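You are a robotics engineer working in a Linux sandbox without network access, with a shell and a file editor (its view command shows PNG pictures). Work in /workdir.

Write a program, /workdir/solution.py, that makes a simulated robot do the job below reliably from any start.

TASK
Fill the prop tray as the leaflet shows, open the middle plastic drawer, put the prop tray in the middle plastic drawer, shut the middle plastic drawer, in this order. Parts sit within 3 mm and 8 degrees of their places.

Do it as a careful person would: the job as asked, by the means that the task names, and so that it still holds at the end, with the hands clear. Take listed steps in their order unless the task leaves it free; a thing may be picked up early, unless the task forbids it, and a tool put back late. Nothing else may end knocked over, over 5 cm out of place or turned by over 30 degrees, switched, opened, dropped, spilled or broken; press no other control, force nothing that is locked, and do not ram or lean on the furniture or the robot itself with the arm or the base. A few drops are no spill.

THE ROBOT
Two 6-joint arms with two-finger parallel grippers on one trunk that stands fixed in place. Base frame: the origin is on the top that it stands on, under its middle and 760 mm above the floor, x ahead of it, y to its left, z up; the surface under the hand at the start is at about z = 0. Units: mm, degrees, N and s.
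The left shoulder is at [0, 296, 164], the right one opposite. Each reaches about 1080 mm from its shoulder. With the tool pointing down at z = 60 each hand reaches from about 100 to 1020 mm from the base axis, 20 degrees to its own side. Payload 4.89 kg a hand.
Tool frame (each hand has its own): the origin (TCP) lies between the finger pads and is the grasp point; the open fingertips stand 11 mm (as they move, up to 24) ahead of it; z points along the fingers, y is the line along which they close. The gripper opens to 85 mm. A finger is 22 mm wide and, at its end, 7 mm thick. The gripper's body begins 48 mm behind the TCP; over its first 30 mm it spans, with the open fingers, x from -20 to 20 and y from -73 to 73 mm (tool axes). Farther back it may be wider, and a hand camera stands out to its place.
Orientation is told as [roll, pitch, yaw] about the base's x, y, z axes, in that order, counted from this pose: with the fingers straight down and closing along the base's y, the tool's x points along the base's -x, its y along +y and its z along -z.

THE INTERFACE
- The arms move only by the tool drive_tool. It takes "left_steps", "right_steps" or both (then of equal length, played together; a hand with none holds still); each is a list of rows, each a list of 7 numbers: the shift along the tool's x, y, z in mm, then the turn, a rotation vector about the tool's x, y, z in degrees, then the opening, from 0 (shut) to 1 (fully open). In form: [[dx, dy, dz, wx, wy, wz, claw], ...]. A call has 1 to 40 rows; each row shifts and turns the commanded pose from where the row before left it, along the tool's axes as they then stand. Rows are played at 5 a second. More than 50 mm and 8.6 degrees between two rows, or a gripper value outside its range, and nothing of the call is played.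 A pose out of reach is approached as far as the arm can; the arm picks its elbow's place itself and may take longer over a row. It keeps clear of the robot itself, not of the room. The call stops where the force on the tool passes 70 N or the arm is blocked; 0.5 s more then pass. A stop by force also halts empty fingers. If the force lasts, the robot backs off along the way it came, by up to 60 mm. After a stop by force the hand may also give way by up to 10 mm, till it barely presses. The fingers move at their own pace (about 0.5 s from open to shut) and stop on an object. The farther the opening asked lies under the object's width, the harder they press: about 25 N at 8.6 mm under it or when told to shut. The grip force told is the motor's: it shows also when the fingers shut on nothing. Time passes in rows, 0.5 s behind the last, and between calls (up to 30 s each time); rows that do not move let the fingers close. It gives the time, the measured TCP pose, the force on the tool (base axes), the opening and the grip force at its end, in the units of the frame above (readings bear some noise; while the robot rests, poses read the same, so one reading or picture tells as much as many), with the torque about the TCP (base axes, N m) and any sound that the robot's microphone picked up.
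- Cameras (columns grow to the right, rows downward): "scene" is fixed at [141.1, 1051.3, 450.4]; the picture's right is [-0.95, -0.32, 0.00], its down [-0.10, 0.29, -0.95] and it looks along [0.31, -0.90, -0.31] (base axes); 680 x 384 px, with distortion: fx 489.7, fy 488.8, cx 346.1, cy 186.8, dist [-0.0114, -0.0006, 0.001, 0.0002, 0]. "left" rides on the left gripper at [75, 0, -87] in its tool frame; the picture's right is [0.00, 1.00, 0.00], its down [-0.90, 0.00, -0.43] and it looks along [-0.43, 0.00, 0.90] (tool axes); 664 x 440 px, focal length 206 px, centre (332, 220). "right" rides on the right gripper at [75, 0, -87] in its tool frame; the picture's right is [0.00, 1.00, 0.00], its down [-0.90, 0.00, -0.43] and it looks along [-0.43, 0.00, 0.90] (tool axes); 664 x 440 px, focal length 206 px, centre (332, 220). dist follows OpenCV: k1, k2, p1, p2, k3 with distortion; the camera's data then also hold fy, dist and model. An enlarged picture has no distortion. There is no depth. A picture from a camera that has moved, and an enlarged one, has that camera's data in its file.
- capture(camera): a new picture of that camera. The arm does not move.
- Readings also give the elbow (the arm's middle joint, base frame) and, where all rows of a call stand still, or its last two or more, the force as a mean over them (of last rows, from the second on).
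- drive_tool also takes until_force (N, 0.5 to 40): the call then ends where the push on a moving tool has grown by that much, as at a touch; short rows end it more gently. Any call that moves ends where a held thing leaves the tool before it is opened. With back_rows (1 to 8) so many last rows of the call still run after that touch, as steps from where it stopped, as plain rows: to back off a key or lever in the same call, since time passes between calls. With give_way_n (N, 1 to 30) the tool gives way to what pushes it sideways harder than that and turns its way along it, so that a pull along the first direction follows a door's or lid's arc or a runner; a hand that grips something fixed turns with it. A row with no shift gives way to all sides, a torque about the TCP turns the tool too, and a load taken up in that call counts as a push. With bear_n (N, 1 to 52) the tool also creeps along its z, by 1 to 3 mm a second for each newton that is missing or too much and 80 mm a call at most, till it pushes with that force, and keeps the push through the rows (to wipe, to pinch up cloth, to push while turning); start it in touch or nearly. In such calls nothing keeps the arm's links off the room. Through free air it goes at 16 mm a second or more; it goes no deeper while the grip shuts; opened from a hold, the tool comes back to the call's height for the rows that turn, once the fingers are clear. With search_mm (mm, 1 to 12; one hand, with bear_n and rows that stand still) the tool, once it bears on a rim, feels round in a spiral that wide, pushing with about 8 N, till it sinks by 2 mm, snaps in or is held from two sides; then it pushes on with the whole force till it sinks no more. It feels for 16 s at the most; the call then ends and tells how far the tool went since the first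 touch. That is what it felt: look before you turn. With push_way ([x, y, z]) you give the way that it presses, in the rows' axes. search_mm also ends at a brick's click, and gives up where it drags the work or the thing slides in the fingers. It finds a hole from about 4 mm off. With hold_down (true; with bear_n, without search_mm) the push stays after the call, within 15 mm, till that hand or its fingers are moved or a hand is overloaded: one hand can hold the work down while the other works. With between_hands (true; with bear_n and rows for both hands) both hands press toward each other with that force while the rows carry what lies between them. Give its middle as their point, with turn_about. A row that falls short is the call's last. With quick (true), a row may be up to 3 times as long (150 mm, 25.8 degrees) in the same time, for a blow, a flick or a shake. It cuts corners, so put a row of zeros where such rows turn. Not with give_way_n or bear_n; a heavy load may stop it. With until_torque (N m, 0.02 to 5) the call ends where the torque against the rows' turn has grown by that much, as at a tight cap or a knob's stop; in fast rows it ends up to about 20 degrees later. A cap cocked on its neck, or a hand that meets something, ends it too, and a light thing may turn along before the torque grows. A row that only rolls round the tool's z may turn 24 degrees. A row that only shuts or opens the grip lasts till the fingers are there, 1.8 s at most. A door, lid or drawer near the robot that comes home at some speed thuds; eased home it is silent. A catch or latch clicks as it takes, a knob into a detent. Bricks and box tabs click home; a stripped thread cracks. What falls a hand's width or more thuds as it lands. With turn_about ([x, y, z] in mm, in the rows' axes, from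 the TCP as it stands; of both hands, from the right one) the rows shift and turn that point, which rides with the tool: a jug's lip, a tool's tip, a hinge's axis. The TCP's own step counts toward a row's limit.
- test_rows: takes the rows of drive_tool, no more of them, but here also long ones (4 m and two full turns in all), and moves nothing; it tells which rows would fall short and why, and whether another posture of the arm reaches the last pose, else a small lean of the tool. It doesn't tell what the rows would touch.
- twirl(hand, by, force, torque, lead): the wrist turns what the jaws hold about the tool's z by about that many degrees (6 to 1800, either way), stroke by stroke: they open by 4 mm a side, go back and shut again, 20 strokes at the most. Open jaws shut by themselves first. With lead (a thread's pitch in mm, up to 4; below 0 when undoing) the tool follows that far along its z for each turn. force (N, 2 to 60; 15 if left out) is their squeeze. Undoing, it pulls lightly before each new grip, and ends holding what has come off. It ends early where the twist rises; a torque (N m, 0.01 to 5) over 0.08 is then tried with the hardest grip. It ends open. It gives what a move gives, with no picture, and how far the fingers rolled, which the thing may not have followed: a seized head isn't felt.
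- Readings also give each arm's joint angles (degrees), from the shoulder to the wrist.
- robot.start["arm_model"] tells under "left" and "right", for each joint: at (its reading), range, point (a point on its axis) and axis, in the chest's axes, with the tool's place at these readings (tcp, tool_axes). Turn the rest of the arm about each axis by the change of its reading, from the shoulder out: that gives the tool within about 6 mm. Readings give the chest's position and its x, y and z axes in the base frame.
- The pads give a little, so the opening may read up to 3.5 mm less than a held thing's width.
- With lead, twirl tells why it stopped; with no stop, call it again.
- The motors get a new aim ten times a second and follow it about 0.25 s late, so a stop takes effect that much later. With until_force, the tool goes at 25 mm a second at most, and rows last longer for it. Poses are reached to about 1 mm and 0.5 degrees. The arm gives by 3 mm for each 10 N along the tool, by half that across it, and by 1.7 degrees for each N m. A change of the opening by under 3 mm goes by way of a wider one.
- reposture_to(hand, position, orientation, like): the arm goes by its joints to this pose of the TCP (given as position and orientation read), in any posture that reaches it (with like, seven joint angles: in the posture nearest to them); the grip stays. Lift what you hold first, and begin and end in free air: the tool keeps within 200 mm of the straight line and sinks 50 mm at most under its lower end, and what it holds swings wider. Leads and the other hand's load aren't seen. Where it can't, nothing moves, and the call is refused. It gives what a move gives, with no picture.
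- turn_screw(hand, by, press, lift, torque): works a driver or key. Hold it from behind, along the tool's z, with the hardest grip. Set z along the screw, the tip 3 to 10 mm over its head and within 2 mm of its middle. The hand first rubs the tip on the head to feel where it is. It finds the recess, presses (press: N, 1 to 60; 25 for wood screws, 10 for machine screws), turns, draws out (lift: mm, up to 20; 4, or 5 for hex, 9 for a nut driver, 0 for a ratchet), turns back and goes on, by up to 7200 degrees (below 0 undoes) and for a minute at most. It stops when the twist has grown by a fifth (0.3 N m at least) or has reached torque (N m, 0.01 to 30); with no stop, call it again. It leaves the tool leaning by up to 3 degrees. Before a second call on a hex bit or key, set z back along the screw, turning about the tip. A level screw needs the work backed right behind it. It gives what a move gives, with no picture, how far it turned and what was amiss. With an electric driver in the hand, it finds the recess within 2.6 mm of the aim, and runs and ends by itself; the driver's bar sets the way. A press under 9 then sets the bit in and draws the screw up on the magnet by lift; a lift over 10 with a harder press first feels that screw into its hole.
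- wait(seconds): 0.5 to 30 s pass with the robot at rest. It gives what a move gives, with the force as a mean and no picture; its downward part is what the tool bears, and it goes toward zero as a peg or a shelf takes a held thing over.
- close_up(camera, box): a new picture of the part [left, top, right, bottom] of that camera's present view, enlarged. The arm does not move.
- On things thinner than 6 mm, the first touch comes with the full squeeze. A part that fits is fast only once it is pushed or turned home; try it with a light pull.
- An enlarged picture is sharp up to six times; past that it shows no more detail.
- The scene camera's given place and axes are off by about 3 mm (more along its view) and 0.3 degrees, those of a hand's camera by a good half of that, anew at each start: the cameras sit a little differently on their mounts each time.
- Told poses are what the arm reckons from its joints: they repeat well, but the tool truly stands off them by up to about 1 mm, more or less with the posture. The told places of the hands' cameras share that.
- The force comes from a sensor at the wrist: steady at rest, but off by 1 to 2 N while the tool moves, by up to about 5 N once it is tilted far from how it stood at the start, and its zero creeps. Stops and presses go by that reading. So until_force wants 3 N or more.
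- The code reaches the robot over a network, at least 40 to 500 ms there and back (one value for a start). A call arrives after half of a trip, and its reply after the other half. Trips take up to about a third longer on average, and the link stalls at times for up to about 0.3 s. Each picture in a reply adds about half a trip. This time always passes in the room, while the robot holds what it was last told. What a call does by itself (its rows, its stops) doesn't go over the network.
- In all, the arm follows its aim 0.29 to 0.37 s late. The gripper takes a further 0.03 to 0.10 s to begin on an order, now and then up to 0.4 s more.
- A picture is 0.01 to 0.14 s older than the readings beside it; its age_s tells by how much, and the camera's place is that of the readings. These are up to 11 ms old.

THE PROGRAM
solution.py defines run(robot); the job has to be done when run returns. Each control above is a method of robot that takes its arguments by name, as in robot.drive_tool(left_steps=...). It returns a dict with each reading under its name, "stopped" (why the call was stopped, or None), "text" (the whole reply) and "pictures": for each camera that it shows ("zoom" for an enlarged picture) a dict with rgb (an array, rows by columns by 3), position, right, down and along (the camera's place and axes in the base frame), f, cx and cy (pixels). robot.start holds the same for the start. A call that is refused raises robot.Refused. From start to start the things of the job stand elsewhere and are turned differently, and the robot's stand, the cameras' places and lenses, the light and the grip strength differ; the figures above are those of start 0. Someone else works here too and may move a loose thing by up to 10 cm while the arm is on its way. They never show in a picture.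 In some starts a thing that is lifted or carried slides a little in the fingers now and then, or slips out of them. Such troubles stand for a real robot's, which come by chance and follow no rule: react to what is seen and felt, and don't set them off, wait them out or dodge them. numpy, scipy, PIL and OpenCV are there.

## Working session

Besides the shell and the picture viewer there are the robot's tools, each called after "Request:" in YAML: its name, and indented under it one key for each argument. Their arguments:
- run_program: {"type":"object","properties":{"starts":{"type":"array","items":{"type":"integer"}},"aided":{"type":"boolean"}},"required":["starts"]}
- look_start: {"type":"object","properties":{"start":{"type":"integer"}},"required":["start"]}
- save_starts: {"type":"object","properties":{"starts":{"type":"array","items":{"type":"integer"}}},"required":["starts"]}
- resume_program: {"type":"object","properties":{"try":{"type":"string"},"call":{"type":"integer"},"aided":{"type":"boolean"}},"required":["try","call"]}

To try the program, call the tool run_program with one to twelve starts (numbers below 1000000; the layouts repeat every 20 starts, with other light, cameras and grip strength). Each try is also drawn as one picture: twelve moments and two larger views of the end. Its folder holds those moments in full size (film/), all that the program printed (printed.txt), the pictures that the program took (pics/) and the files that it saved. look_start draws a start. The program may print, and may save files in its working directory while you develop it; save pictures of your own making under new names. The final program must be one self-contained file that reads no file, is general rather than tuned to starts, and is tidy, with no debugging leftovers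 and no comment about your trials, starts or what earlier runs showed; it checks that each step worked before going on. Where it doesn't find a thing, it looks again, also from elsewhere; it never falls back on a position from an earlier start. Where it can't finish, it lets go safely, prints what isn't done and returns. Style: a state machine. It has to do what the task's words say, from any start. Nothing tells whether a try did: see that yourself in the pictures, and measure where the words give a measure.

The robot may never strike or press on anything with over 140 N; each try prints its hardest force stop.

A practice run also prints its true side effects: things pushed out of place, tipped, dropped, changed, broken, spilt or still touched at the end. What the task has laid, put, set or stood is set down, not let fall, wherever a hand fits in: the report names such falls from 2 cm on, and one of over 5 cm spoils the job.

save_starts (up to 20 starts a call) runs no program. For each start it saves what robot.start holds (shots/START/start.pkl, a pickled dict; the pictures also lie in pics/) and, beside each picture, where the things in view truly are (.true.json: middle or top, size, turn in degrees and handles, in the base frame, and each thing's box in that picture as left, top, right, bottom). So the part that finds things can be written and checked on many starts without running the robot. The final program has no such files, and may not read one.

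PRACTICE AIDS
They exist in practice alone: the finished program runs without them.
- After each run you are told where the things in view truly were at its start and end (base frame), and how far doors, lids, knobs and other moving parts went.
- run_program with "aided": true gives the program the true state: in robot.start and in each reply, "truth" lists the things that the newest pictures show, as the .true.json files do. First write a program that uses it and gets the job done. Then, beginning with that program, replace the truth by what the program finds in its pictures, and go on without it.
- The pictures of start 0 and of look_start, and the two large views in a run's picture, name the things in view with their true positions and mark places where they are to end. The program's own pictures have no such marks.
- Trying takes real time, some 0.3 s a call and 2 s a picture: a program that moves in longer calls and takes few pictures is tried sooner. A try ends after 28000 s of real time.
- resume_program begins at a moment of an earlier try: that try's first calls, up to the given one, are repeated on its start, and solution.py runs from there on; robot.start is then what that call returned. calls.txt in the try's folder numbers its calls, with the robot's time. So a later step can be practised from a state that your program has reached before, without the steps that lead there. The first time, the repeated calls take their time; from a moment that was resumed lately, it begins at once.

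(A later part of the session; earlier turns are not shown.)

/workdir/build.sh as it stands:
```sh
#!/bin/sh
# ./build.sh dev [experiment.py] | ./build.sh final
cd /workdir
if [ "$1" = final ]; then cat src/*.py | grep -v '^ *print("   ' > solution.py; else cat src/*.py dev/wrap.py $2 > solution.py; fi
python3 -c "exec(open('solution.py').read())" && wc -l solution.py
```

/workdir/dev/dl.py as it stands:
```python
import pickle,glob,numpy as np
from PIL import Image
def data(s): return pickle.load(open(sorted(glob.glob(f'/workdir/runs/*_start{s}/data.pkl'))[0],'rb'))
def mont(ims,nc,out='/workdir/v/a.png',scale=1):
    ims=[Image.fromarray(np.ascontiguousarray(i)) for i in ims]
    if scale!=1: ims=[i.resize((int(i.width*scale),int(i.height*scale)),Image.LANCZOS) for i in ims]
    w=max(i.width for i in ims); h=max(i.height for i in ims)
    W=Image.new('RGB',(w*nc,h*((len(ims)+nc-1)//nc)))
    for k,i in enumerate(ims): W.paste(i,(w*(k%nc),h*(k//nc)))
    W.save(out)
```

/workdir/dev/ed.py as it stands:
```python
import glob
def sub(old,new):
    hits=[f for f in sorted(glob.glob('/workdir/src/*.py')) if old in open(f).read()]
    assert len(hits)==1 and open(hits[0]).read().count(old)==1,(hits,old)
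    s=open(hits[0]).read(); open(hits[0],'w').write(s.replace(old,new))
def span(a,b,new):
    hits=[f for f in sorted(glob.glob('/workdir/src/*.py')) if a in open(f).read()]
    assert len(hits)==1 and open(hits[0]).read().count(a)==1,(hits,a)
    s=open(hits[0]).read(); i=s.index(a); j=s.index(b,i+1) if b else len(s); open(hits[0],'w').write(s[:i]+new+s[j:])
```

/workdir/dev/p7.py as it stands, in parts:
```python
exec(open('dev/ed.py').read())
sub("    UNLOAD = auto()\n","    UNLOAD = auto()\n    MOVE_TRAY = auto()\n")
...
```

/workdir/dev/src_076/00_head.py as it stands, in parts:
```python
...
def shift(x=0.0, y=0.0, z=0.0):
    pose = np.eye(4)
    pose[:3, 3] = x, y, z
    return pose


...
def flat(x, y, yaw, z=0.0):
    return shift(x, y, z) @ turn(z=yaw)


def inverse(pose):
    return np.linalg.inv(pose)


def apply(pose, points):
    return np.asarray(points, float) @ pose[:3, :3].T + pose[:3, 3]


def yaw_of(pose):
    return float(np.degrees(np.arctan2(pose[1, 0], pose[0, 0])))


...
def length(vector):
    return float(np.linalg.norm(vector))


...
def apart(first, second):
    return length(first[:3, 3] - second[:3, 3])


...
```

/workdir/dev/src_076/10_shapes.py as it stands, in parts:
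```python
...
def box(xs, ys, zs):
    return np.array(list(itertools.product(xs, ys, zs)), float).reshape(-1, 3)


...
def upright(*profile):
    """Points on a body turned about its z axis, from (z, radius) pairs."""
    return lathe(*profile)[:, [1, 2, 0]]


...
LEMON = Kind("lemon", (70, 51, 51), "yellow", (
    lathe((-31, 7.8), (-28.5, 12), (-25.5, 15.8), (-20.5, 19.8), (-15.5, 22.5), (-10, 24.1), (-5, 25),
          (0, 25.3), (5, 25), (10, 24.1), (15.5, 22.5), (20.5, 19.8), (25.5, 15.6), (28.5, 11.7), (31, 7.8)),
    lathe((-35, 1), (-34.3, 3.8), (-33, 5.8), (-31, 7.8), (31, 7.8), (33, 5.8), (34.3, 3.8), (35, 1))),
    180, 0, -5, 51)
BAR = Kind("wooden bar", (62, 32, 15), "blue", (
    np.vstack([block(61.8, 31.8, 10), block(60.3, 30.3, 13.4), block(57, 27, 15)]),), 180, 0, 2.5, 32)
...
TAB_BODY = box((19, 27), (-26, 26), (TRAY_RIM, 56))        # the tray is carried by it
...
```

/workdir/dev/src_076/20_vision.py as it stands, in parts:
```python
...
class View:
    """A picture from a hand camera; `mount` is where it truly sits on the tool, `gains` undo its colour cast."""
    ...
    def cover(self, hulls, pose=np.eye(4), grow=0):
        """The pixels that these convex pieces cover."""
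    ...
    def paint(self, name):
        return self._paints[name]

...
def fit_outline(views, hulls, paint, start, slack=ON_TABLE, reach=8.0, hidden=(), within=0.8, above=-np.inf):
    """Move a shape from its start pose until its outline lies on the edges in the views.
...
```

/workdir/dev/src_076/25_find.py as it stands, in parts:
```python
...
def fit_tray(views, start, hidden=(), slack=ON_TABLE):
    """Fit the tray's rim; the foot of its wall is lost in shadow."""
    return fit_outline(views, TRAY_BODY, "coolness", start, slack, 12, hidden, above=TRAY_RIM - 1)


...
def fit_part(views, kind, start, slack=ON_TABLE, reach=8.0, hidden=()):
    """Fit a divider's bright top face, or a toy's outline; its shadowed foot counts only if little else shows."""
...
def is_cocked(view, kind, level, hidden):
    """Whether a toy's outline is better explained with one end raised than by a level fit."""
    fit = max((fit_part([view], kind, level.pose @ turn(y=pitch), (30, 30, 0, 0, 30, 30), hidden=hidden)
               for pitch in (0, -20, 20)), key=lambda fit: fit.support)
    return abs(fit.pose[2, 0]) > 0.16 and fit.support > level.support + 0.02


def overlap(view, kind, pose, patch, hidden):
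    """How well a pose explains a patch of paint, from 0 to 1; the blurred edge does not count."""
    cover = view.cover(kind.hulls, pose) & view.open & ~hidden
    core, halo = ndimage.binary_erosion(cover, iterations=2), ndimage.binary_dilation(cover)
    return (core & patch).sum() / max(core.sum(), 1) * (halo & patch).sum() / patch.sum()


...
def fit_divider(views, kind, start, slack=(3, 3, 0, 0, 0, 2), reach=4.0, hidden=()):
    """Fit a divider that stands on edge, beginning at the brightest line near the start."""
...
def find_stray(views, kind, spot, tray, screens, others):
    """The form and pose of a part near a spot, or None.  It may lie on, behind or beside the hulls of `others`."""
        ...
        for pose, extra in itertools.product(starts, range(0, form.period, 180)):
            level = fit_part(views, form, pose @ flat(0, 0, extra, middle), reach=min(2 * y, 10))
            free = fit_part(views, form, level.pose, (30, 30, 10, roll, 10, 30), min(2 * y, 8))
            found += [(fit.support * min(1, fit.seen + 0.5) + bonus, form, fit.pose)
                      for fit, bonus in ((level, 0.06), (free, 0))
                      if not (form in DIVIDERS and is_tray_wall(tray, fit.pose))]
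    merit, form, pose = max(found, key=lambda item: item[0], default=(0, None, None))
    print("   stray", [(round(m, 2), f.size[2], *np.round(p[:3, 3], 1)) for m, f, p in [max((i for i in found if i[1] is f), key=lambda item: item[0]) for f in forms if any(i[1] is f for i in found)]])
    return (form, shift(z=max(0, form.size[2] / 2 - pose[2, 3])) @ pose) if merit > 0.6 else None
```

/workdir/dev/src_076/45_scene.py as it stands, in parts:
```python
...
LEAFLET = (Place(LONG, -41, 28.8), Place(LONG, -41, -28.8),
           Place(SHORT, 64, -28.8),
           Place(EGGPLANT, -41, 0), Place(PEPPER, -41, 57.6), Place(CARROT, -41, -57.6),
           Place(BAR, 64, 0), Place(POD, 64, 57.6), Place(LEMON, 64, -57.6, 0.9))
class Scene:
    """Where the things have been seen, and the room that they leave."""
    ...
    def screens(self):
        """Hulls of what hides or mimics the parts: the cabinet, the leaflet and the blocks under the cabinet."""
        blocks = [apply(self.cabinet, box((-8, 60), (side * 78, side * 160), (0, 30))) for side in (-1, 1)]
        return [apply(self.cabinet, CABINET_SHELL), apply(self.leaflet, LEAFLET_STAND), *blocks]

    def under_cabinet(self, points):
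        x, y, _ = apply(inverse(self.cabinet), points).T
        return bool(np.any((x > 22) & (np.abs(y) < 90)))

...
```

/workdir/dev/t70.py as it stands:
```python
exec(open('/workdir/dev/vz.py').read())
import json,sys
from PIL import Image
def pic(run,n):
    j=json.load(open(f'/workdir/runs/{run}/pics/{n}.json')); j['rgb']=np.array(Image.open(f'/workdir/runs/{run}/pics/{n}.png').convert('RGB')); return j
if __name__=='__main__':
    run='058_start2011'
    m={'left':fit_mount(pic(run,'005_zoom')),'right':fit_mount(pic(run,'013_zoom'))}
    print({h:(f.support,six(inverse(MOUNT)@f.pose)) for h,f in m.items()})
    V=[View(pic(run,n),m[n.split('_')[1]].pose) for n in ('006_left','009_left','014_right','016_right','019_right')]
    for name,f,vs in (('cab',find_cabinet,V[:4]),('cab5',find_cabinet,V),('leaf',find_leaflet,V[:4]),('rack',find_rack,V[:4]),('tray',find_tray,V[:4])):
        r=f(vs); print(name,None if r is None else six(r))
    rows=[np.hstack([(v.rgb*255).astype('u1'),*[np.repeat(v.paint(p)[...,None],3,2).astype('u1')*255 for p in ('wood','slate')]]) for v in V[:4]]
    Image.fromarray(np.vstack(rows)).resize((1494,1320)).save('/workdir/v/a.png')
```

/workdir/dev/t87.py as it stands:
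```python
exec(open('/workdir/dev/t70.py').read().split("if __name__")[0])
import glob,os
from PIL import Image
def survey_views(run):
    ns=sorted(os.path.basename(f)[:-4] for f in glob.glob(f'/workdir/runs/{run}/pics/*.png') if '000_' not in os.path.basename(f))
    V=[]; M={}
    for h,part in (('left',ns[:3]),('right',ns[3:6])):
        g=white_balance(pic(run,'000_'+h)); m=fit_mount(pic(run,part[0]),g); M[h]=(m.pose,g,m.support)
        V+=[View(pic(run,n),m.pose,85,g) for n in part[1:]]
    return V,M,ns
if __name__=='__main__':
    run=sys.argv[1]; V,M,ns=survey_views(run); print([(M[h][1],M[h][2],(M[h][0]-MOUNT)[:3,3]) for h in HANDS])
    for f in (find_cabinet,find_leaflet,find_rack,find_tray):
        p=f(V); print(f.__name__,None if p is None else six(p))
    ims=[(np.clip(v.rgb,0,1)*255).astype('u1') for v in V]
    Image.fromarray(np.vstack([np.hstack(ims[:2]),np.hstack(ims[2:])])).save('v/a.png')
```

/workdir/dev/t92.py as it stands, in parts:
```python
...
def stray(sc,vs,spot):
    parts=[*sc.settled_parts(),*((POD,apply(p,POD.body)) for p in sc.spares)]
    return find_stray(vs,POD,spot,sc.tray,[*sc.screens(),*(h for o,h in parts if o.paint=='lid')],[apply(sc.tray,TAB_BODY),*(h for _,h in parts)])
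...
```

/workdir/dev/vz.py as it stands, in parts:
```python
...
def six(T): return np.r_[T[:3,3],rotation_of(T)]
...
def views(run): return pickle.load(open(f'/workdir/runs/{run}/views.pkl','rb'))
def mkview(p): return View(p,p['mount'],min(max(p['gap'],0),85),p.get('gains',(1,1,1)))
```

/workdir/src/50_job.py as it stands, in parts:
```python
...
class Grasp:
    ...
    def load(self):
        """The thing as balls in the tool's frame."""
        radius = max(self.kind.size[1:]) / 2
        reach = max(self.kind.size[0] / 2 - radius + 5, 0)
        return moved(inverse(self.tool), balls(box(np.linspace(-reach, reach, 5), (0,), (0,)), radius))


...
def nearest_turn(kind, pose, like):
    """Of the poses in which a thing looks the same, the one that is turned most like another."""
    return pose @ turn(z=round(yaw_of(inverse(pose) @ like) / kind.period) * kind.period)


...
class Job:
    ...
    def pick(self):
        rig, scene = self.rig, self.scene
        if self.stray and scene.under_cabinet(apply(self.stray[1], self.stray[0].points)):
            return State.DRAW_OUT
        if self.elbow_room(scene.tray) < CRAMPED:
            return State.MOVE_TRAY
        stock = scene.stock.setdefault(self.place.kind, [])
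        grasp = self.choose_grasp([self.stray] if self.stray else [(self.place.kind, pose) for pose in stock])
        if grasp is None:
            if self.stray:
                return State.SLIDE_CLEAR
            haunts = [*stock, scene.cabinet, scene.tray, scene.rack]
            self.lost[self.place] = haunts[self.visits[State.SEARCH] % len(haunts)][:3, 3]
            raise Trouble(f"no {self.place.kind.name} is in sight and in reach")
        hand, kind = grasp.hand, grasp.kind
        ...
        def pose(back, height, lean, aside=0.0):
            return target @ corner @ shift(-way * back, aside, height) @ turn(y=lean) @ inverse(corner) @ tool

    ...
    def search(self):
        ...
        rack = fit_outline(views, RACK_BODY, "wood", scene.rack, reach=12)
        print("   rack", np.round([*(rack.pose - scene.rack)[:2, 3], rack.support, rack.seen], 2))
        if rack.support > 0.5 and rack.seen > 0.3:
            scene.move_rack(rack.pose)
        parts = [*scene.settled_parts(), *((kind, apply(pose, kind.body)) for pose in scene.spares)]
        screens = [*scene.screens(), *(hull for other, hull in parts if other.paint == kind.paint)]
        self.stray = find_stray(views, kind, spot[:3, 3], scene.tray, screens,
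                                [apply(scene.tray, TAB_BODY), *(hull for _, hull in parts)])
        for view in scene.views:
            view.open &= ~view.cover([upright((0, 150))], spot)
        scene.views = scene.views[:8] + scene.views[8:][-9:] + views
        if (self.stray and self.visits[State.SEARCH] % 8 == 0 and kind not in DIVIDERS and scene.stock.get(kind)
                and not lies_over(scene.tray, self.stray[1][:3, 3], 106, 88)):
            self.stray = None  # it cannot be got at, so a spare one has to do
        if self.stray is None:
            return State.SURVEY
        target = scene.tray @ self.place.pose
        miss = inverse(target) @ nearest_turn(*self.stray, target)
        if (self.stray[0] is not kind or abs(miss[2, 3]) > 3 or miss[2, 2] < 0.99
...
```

```bash
cd /workdir && python3 - <<'EOF'
exec(open('dev/ed.py').read())
sub('''    return (form, shift(z=max(0, form.size[2] / 2 - pose[2, 3])) @ pose) if merit > 0.6 else None
''','''    return (form, shift(z=max(0, form.size[2] / 2 - pose[2, 3])) @ pose) if merit > 0.6 else None


def fit_peeping(views, kind, rough):
    """The pose of a part that only peeps out from under the cabinet: it lies flat, and its foot shows best."""
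    level = flat(*rough[:2, 3], yaw_of(rough), kind.size[2] / 2)
    fits = [fit_outline(views, kind.hulls, "thing", level @ flat(*offset), reach=12, within=1.2)
            for offset in box((0, -15, 15), (0, -15, 15), (0, 90))]
    return max(fits, key=lambda fit: fit.support * sum(
        overlap(view, kind, fit.pose, view.paint("thing"), ~view.open) for view in views)).pose
''')
sub('''        for view in scene.views:
            view.open &= ~view.cover([upright((0, 150))], spot)
''','''        if self.stray and scene.under_cabinet(apply(self.stray[1], self.stray[0].points)):
            self.stray = self.stray[0], fit_peeping(views, *self.stray)
        for view in scene.views:
            view.open &= ~view.cover([upright((0, 150))], spot)
''')
EOF
cat > dev/t105.py <<'EOF'
exec(open('/workdir/dev/t87.py').read().split("if __name__==")[0])
import io,contextlib,time
true=flat(649,-392,5,7.5)
np.set_printoptions(precision=1,floatmode='fixed',sign=' ')
for run,L,cab,A in pickle.load(open('dev/under.pkl','rb')):
    sc=Scene(); sc.cabinet=cab; sc.leaflet=flat(600,500,0); V=[View(*a) for a in A]
    with contextlib.redirect_stdout(io.StringIO()): kind,rough=find_stray(V,BAR,cab[:3,3],flat(203,-91,-132),sc.screens(),[])
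    t=time.time(); p=fit_peeping(V,kind,rough); t=time.time()-t
    level = flat(*rough[:2, 3], yaw_of(rough), kind.size[2] / 2)
    F=[fit_outline(V, kind.hulls, "thing", level @ flat(*o), reach=12, within=1.2) for o in box((0, -15, 15), (0, -15, 15), (0, 90))]
    m=[f.support*sum(overlap(v,kind,f.pose,v.paint('thing'),~v.open) for v in V) for f in F]
    print(run,L[0],six(inverse(true)@nearest_turn(BAR,p,true))[[0,1,5]],'wrong/best %.2f'%(max(a for a,f in zip(m,F) if apart(f.pose,true)>4)/max(m)),round(t,1))
EOF
python3 dev/t105.py; ./build.sh dev dev/e27.py
```

```text
077_start7012 210_zoom [-0.4 -0.4  1.2] wrong/best 0.80 0.7
072_start5012 208_zoom [ 0.2 -0.4  0.7] wrong/best 0.69 0.6
072_start5012 223_zoom [-0.3 -0.6  0.8] wrong/best 0.86 0.6
058_start2012 214_zoom [ 0.9  0.9  0.7] wrong/best 0.75 0.7
069_start92 214_zoom [ 0.1 -0.5  0.7] wrong/best 0.87 0.7
039_start52 205_zoom [ 0.8 -0.7  1.1] wrong/best 0.97 0.7
078_start7012 027_zoom [-0.7 -0.4  0.8] wrong/best 0.68 0.7
078_start7012 039_zoom [-0.1 -0.4  0.7] wrong/best 0.67 0.7
079_start7012 069_zoom [-0.5 -0.5  0.7] wrong/best 0.68 0.7
2246 solution.py
```

Request:
run_program:
  starts: [7012,92]
  aided: true

```text
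start 7012: the program ran to its end; ended at 219 s after 82 calls; force stops 0; side effects: none; picture: runs/080_start7012/film.png
truly, at the start (base frame, mm): prop tray middle [203.0, -91.0, 28.0], turned -132.0 degrees; long divider middle [435.0, -10.0, 22.0], turned -91.0 degrees; long divider middle [480.0, -11.0, 22.0], turned -91.0 degrees; short divider middle [525.0, -11.0, 22.0], turned -91.0 degrees; toy carrot middle [296.0, -373.0, 20.0], turned -12.0 degrees; toy eggplant middle [214.0, -474.0, 16.0], turned 57.0 degrees; toy pepper middle [537.0, -382.0, 22.0], turned -110.0 degrees; toy lemon middle [472.0, -570.0, 25.0], turned 34.0 degrees; flat wooden bar middle [649.0, -392.0, 8.0], turned 5.0 degrees; coffee pod middle [342.0, -480.0, 22.0], turned -53.0 degrees; toy carrot middle [217.0, 200.0, 20.0], turned -159.0 degrees; toy eggplant middle [425.0, 295.0, 16.0], turned -176.0 degrees; toy lemon middle [295.0, 299.0, 25.0], turned 64.0 degrees; coffee pod middle [418.0, 129.0, 22.0], turned 89.0 degrees; middle plastic drawer middle [741.0, -487.0, 136.0], slid to 0.0 (shut 0.0, open 210.0); middle plastic drawer inside top [704.0, -457.0, 122.0], turned -128.0 degrees
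truly, at the end (base frame, mm): prop tray middle [203.0, -91.0, 28.0], turned -132.0 degrees; long divider middle [435.0, -10.0, 22.0], turned -91.0 degrees; long divider middle [480.0, -11.0, 22.0], turned -91.0 degrees; short divider middle [525.0, -11.0, 22.0], turned -91.0 degrees; toy eggplant middle [214.0, -474.0, 16.0], turned 57.0 degrees; toy pepper middle [274.0, -98.0, 26.0], turned -132.0 degrees; toy lemon middle [472.0, -570.0, 25.0], turned 34.0 degrees; flat wooden bar middle [632.0, -382.0, 8.0], turned -28.0 degrees; toy carrot middle [217.0, 200.0, 20.0], turned -159.0 degrees; toy eggplant middle [425.0, 295.0, 16.0], turned -176.0 degrees; toy lemon middle [295.0, 299.0, 25.0], turned 64.0 degrees; coffee pod middle [418.0, 129.0, 22.0], turned 89.0 degrees; middle plastic drawer middle [748.0, -488.0, 136.0], slid to 0.4 (shut 0.0, open 210.0); middle plastic drawer inside top [711.0, -457.0, 122.0], turned -130.0 degrees; marker middle [541.0, -155.0, 9.0], turned -7.0 degrees; marker cap middle [590.0, -161.0, 10.0], turned -7.0 degrees
truly, parts that move: middle plastic drawer slides from 0 (shut) to 210 (open) mm: 0 at the start, 0 to 0.4 on the way, 0.4 at the end; top plastic drawer slides from 0 (shut) to 210 (open) mm: 0 at the start, 0 to 0 on the way, 0 at the end
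stray [37.46 16.55  7.5 ] 44.48280878053092 [ 608.92 -382.13]
64 tip [-7.4 10.2 10.4] 61 F [-1.3 -0.1  0.8] ('flat', [649.0, -392.0], 5.0) ('midd', [741.0, -487.0], [[608.0, -382.0, 183.0]])
65 tip [-6.3 10.3 13.1] 61 F [-1.8 -0.9 -0.4] ('flat', [649.0, -392.0], 5.0) ('midd', [741.0, -487.0], [[608.0, -382.0, 183.0]])
66 tip [25.4 10.5 11.7] 61 F [-1.7 -0.6  0.3] ('flat', [649.0, -392.0], 5.0) ('midd', [741.0, -487.0], [[608.0, -382.0, 183.0]])
67 tip [33.   9.9 10.8] 61 F [-4.3  0.6 -1.9] ('flat', [649.0, -392.0], 5.0) ('midd', [742.0, -488.0], [[609.0, -383.0, 183.0]])
68 tip [37.3 10.7 10.7] 33 F [-2.8 -1.1  2.2] ('flat', [664.0, -406.0], -27.0) ('midd', [748.0, -488.0], [[617.0, -379.0, 183.0]])
69 tip [-2.4  9.9 11.6] 33 F [-2.2 -0.6 -0.1] ('flat', [633.0, -382.0], -28.0) ('midd', [748.0, -488.0], [[617.0, -379.0, 183.0]])
70 tip [-6.8 10.  13.4] 62 F [-1.6 -0.7 -0.1] ('flat', [632.0, -382.0], -28.0) ('midd', [748.0, -488.0], [[617.0, -379.0, 183.0]])
after tip [-250.1  170.3  411.2] 85 F [ 1.8 -0.5 -0.3] ('flat', [632.0, -382.0], -28.0) ('midd', [748.0, -488.0], [[617.0, -379.0, 183.0]])

start 92: the program ran to its end; ended at 197 s after 82 calls; force stops 0; side effects: none; picture: runs/080_start92/film.png
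truly, at the start (base frame, mm): prop tray middle [203.0, -91.0, 28.0], turned -132.0 degrees; long divider middle [435.0, -10.0, 22.0], turned -91.0 degrees; long divider middle [480.0, -11.0, 22.0], turned -91.0 degrees; short divider middle [525.0, -11.0, 22.0], turned -91.0 degrees; toy carrot middle [296.0, -373.0, 20.0], turned -12.0 degrees; toy eggplant middle [214.0, -474.0, 16.0], turned 57.0 degrees; toy pepper middle [537.0, -382.0, 22.0], turned -110.0 degrees; toy lemon middle [472.0, -570.0, 25.0], turned 34.0 degrees; flat wooden bar middle [649.0, -392.0, 8.0], turned 5.0 degrees; coffee pod middle [342.0, -480.0, 22.0], turned -53.0 degrees; toy carrot middle [217.0, 200.0, 20.0], turned -159.0 degrees; toy eggplant middle [425.0, 295.0, 16.0], turned -176.0 degrees; toy lemon middle [295.0, 299.0, 25.0], turned 64.0 degrees; coffee pod middle [418.0, 129.0, 22.0], turned 89.0 degrees; middle plastic drawer middle [741.0, -487.0, 136.0], slid to 0.0 (shut 0.0, open 210.0); middle plastic drawer inside top [704.0, -457.0, 122.0], turned -128.0 degrees
truly, at the end (base frame, mm): prop tray middle [203.0, -91.0, 28.0], turned -132.0 degrees; long divider middle [435.0, -10.0, 22.0], turned -91.0 degrees; long divider middle [480.0, -11.0, 22.0], turned -91.0 degrees; short divider middle [525.0, -11.0, 22.0], turned -91.0 degrees; toy carrot middle [296.0, -373.0, 20.0], turned -12.0 degrees; toy eggplant middle [214.0, -474.0, 16.0], turned 57.0 degrees; toy pepper middle [273.0, -99.0, 26.0], turned -132.0 degrees; toy lemon middle [472.0, -570.0, 25.0], turned 34.0 degrees; flat wooden bar middle [632.0, -382.0, 8.0], turned -28.0 degrees; coffee pod middle [342.0, -480.0, 22.0], turned -53.0 degrees; toy carrot middle [217.0, 200.0, 20.0],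 turned -159.0 degrees; toy eggplant middle [425.0, 295.0, 16.0], turned -176.0 degrees; toy lemon middle [295.0, 299.0, 25.0], turned 64.0 degrees; coffee pod middle [418.0, 129.0, 22.0], turned 89.0 degrees; middle plastic drawer middle [745.0, -487.0, 136.0], slid to 0.7 (shut 0.0, open 210.0); middle plastic drawer inside top [708.0, -457.0, 122.0], turned -129.0 degrees
truly, parts that move: middle plastic drawer slides from 0 (shut) to 210 (open) mm: 0 at the start, 0 to 0.7 on the way, 0.7 at the end; top plastic drawer slides from 0 (shut) to 210 (open) mm: 0 at the start, 0 to 0 on the way, 0 at the end
stray [38.22 16.18  7.5 ] 44.11188958203326 [ 608.98 -381.52]
64 tip [-7.1  9.5 10.5] 60 F [-1.9  2.4  0.8] ('flat', [649.0, -392.0], 5.0) ('midd', [741.0, -487.0], [[608.0, -382.0, 183.0]])
65 tip [-6.8 10.  13.4] 60 F [-2.3  2.4 -0.4] ('flat', [649.0, -392.0], 5.0) ('midd', [741.0, -487.0], [[608.0, -382.0, 183.0]])
66 tip [24.7  9.6 11.6] 60 F [-2.5  2.5 -0.3] ('flat', [649.0, -392.0], 5.0) ('midd', [741.0, -487.0], [[608.0, -382.0, 183.0]])
67 tip [32.1  9.3 11.1] 60 F [-4.6  2.6 -1.6] ('flat', [649.0, -392.0], 5.0) ('midd', [742.0, -487.0], [[608.0, -382.0, 183.0]])
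68 tip [36.8  8.9 10.7] 34 F [-4.6  0.3  2.5] ('flat', [663.0, -407.0], -28.0) ('midd', [745.0, -487.0], [[614.0, -380.0, 183.0]])
69 tip [-2.2 10.1 11.6] 34 F [-1.9  2.2 -0.8] ('flat', [633.0, -382.0], -28.0) ('midd', [745.0, -487.0], [[614.0, -380.0, 183.0]])
70 tip [-6.  10.  13.1] 60 F [-2.   2.1 -0.5] ('flat', [632.0, -382.0], -28.0) ('midd', [745.0, -487.0], [[614.0, -380.0, 183.0]])
after tip [-248.8  170.9  411.3] 85 F [ 0.5 -0.6 -1.2] ('flat', [632.0, -382.0], -28.0) ('midd', [745.0, -487.0], [[614.0, -380.0, 183.0]])
```

```bash
cd /workdir; cat > dev/t106.py <<'EOF'
exec(open('/workdir/dev/vz.py').read())
import glob
from multiprocessing import Pool
cv2.setNumThreads(1)
def meas(p):
    v=mkview(p); t=p['tray']
    hid=[apply(t@pl.pose,1.1*pl.kind.points) for pl in LEAFLET if pl.kind.size[2]>35]
    t=fit_tray([v],t,hid).pose; hidden=[apply(t,TAB_BODY)]
    F=[fit_part([v],pl.kind,t@pl.pose,reach=12,hidden=hidden) for pl in LEAFLET[3:]]
    D=[fit_divider([v],pl.kind,t@pl.pose,slack=(0.5,3,0,0,0,2)) for pl in LEAFLET[:3]]
    off=np.array([six(inverse(t@pl.pose)@f.pose)[:2] for pl,f in zip(LEAFLET[3:],F)])
    dv=max(length((inverse(t@pl.pose)@f.pose)[:2,3]) for pl,f in zip(LEAFLET,D))
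    return t,off,min(f.support for f in F),min(f.support for f in D),dv,is_cocked(v,LEMON,F[-1],hidden),(t[:3,:3].T@v.pose[:3,2])[:2]/.43
def one(run):
    try:
        P=views(run); ks=sorted(P)
        b=[k for k in ks if 'stow' in P[k]['who'] and 'locate_tray' in P[k]['who']][0]
        a=[k for k in ks if k<b and 'inspect' in P[k]['who']][-1]
        if len(P[b].get('filled',range(9)))<9: return None
        A,B=meas(P[a]),meas(P[b]); T=P[b]['truth']
        tr=[t for t in T if t['name']=='prop tray'][0]; t=flat(*tr['centre'][:2],yaw_of(A[0]))
        true=[]
        for pl in LEAFLET[3:]:
            c=[apply(inverse(t@pl.pose),q['centre'])[:2] for q in T if pl.kind.name in q['name']]; true.append(min(c,key=length))
        return run,A[1:],B[1:],np.array(true)
    except Exception as e: return None
runs=[d[5:-10] for d in sorted(glob.glob('runs/0[3-7]*/views.pkl')) if d[5:8]>='036']
R=[r for r in Pool(2).map(one,runs,1) if r]; pickle.dump(R,open('dev/t106.pkl','wb'))
np.set_printoptions(precision=2,floatmode='fixed',sign=' ')
A=np.array([r[1][0] for r in R]); B=np.array([r[2][0] for r in R]); T=np.array([r[3] for r in R])
print(len(R),'egg pep car bar pod lem')
for n,X in (('along-true',A-T),('across-true',B-T),('along-across',A-B),('mean-true',(A+B)/2-T),('true',T)):
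    print(n,'\n  mean',X.mean(0).ravel(),'\n  std ',X.std(0).ravel())
print('across >1.8:',(np.linalg.norm(B,axis=2)>1.8).sum(0),' >2.1:',(np.linalg.norm(B,axis=2)>2.1).sum(0),'true>2.6',(np.linalg.norm(T,axis=2)>2.6).sum(0))
for r in R:
    if r[2][1]<0.6 or r[2][2]<0.6 or r[2][3]>1.2 or r[2][4]: print(r[0],r[2][1:])
print('dirs',np.unique(np.round([r[2][5] for r in R]),axis=0,return_counts=True))
EOF
timeout 570 python3 dev/t106.py
```

```text
59 egg pep car bar pod lem
along-true 
  mean [-0.11 -0.23  0.12 -0.08 -0.15 -0.16  0.10 -0.03  0.17 -0.03  0.05  0.04] 
  std  [ 0.39  0.53  0.49  0.54  0.43  0.55  0.43  0.44  0.48  0.44  0.50  0.42]
across-true 
  mean [-0.07 -0.42 -0.07 -0.52 -0.04 -0.01  0.23 -0.13  0.21 -0.17  0.02 -0.03] 
  std  [ 0.40  0.54  0.38  0.54  0.38  0.54  0.44  0.44  0.47  0.52  0.47  0.40]
along-across 
  mean [-0.04  0.20  0.20  0.44 -0.11 -0.15 -0.13  0.10 -0.03  0.14  0.03  0.07] 
  std  [ 0.21  0.18  0.34  0.17  0.28  0.12  0.23  0.17  0.31  0.33  0.19  0.16]
mean-true 
  mean [-0.09 -0.33  0.03 -0.30 -0.10 -0.09  0.16 -0.08  0.19 -0.10  0.03  0.01] 
  std  [ 0.38  0.53  0.40  0.54  0.38  0.54  0.42  0.43  0.45  0.45  0.48  0.40]
true 
  mean [ 0.21 -0.19  0.06  0.00 -0.26 -0.20 -0.09 -0.15 -0.03 -0.06 -0.02  0.56] 
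  std  [ 0.68  1.02  0.74  0.67  0.61  0.64  0.75  0.65  0.70  0.75  0.62  0.87]
across >1.8: [ 2  0  0  3  4  3]  >2.1: [ 1  0  0  1  1  1] true>2.6 [ 2  0  0  0  0  1]
042_start70 (0.9435483870967742, 0.24113475177304963, 4.377669912478922, np.False_, array([ 0.00,  0.99]))
dirs (array([[ 0.00,  1.00]]), array([ 59]))
```

```bash
cd /workdir && ./build.sh final && diff dev/final_076.py solution.py; awk 'length>120' solution.py | wc -l; grep -c "print(" solution.py; cp solution.py dev/final_081.py; cp -r src dev/src_081
```

```text
2154 solution.py
689a690,698
> def fit_peeping(views, kind, rough):
>     """The pose of a part that only peeps out from under the cabinet: it lies flat, and its foot shows best."""
>     level = flat(*rough[:2, 3], yaw_of(rough), kind.size[2] / 2)
>     fits = [fit_outline(views, kind.hulls, "thing", level @ flat(*offset), reach=12, within=1.2)
>             for offset in box((0, -15, 15), (0, -15, 15), (0, 90))]
>     return max(fits, key=lambda fit: fit.support * sum(
>         overlap(view, kind, fit.pose, view.paint("thing"), ~view.open) for view in views)).pose
> 
> 
1941a1951,1952
>         if self.stray and scene.under_cabinet(apply(self.stray[1], self.stray[0].points)):
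>             self.stray = self.stray[0], fit_peeping(views, *self.stray)
0
2
```

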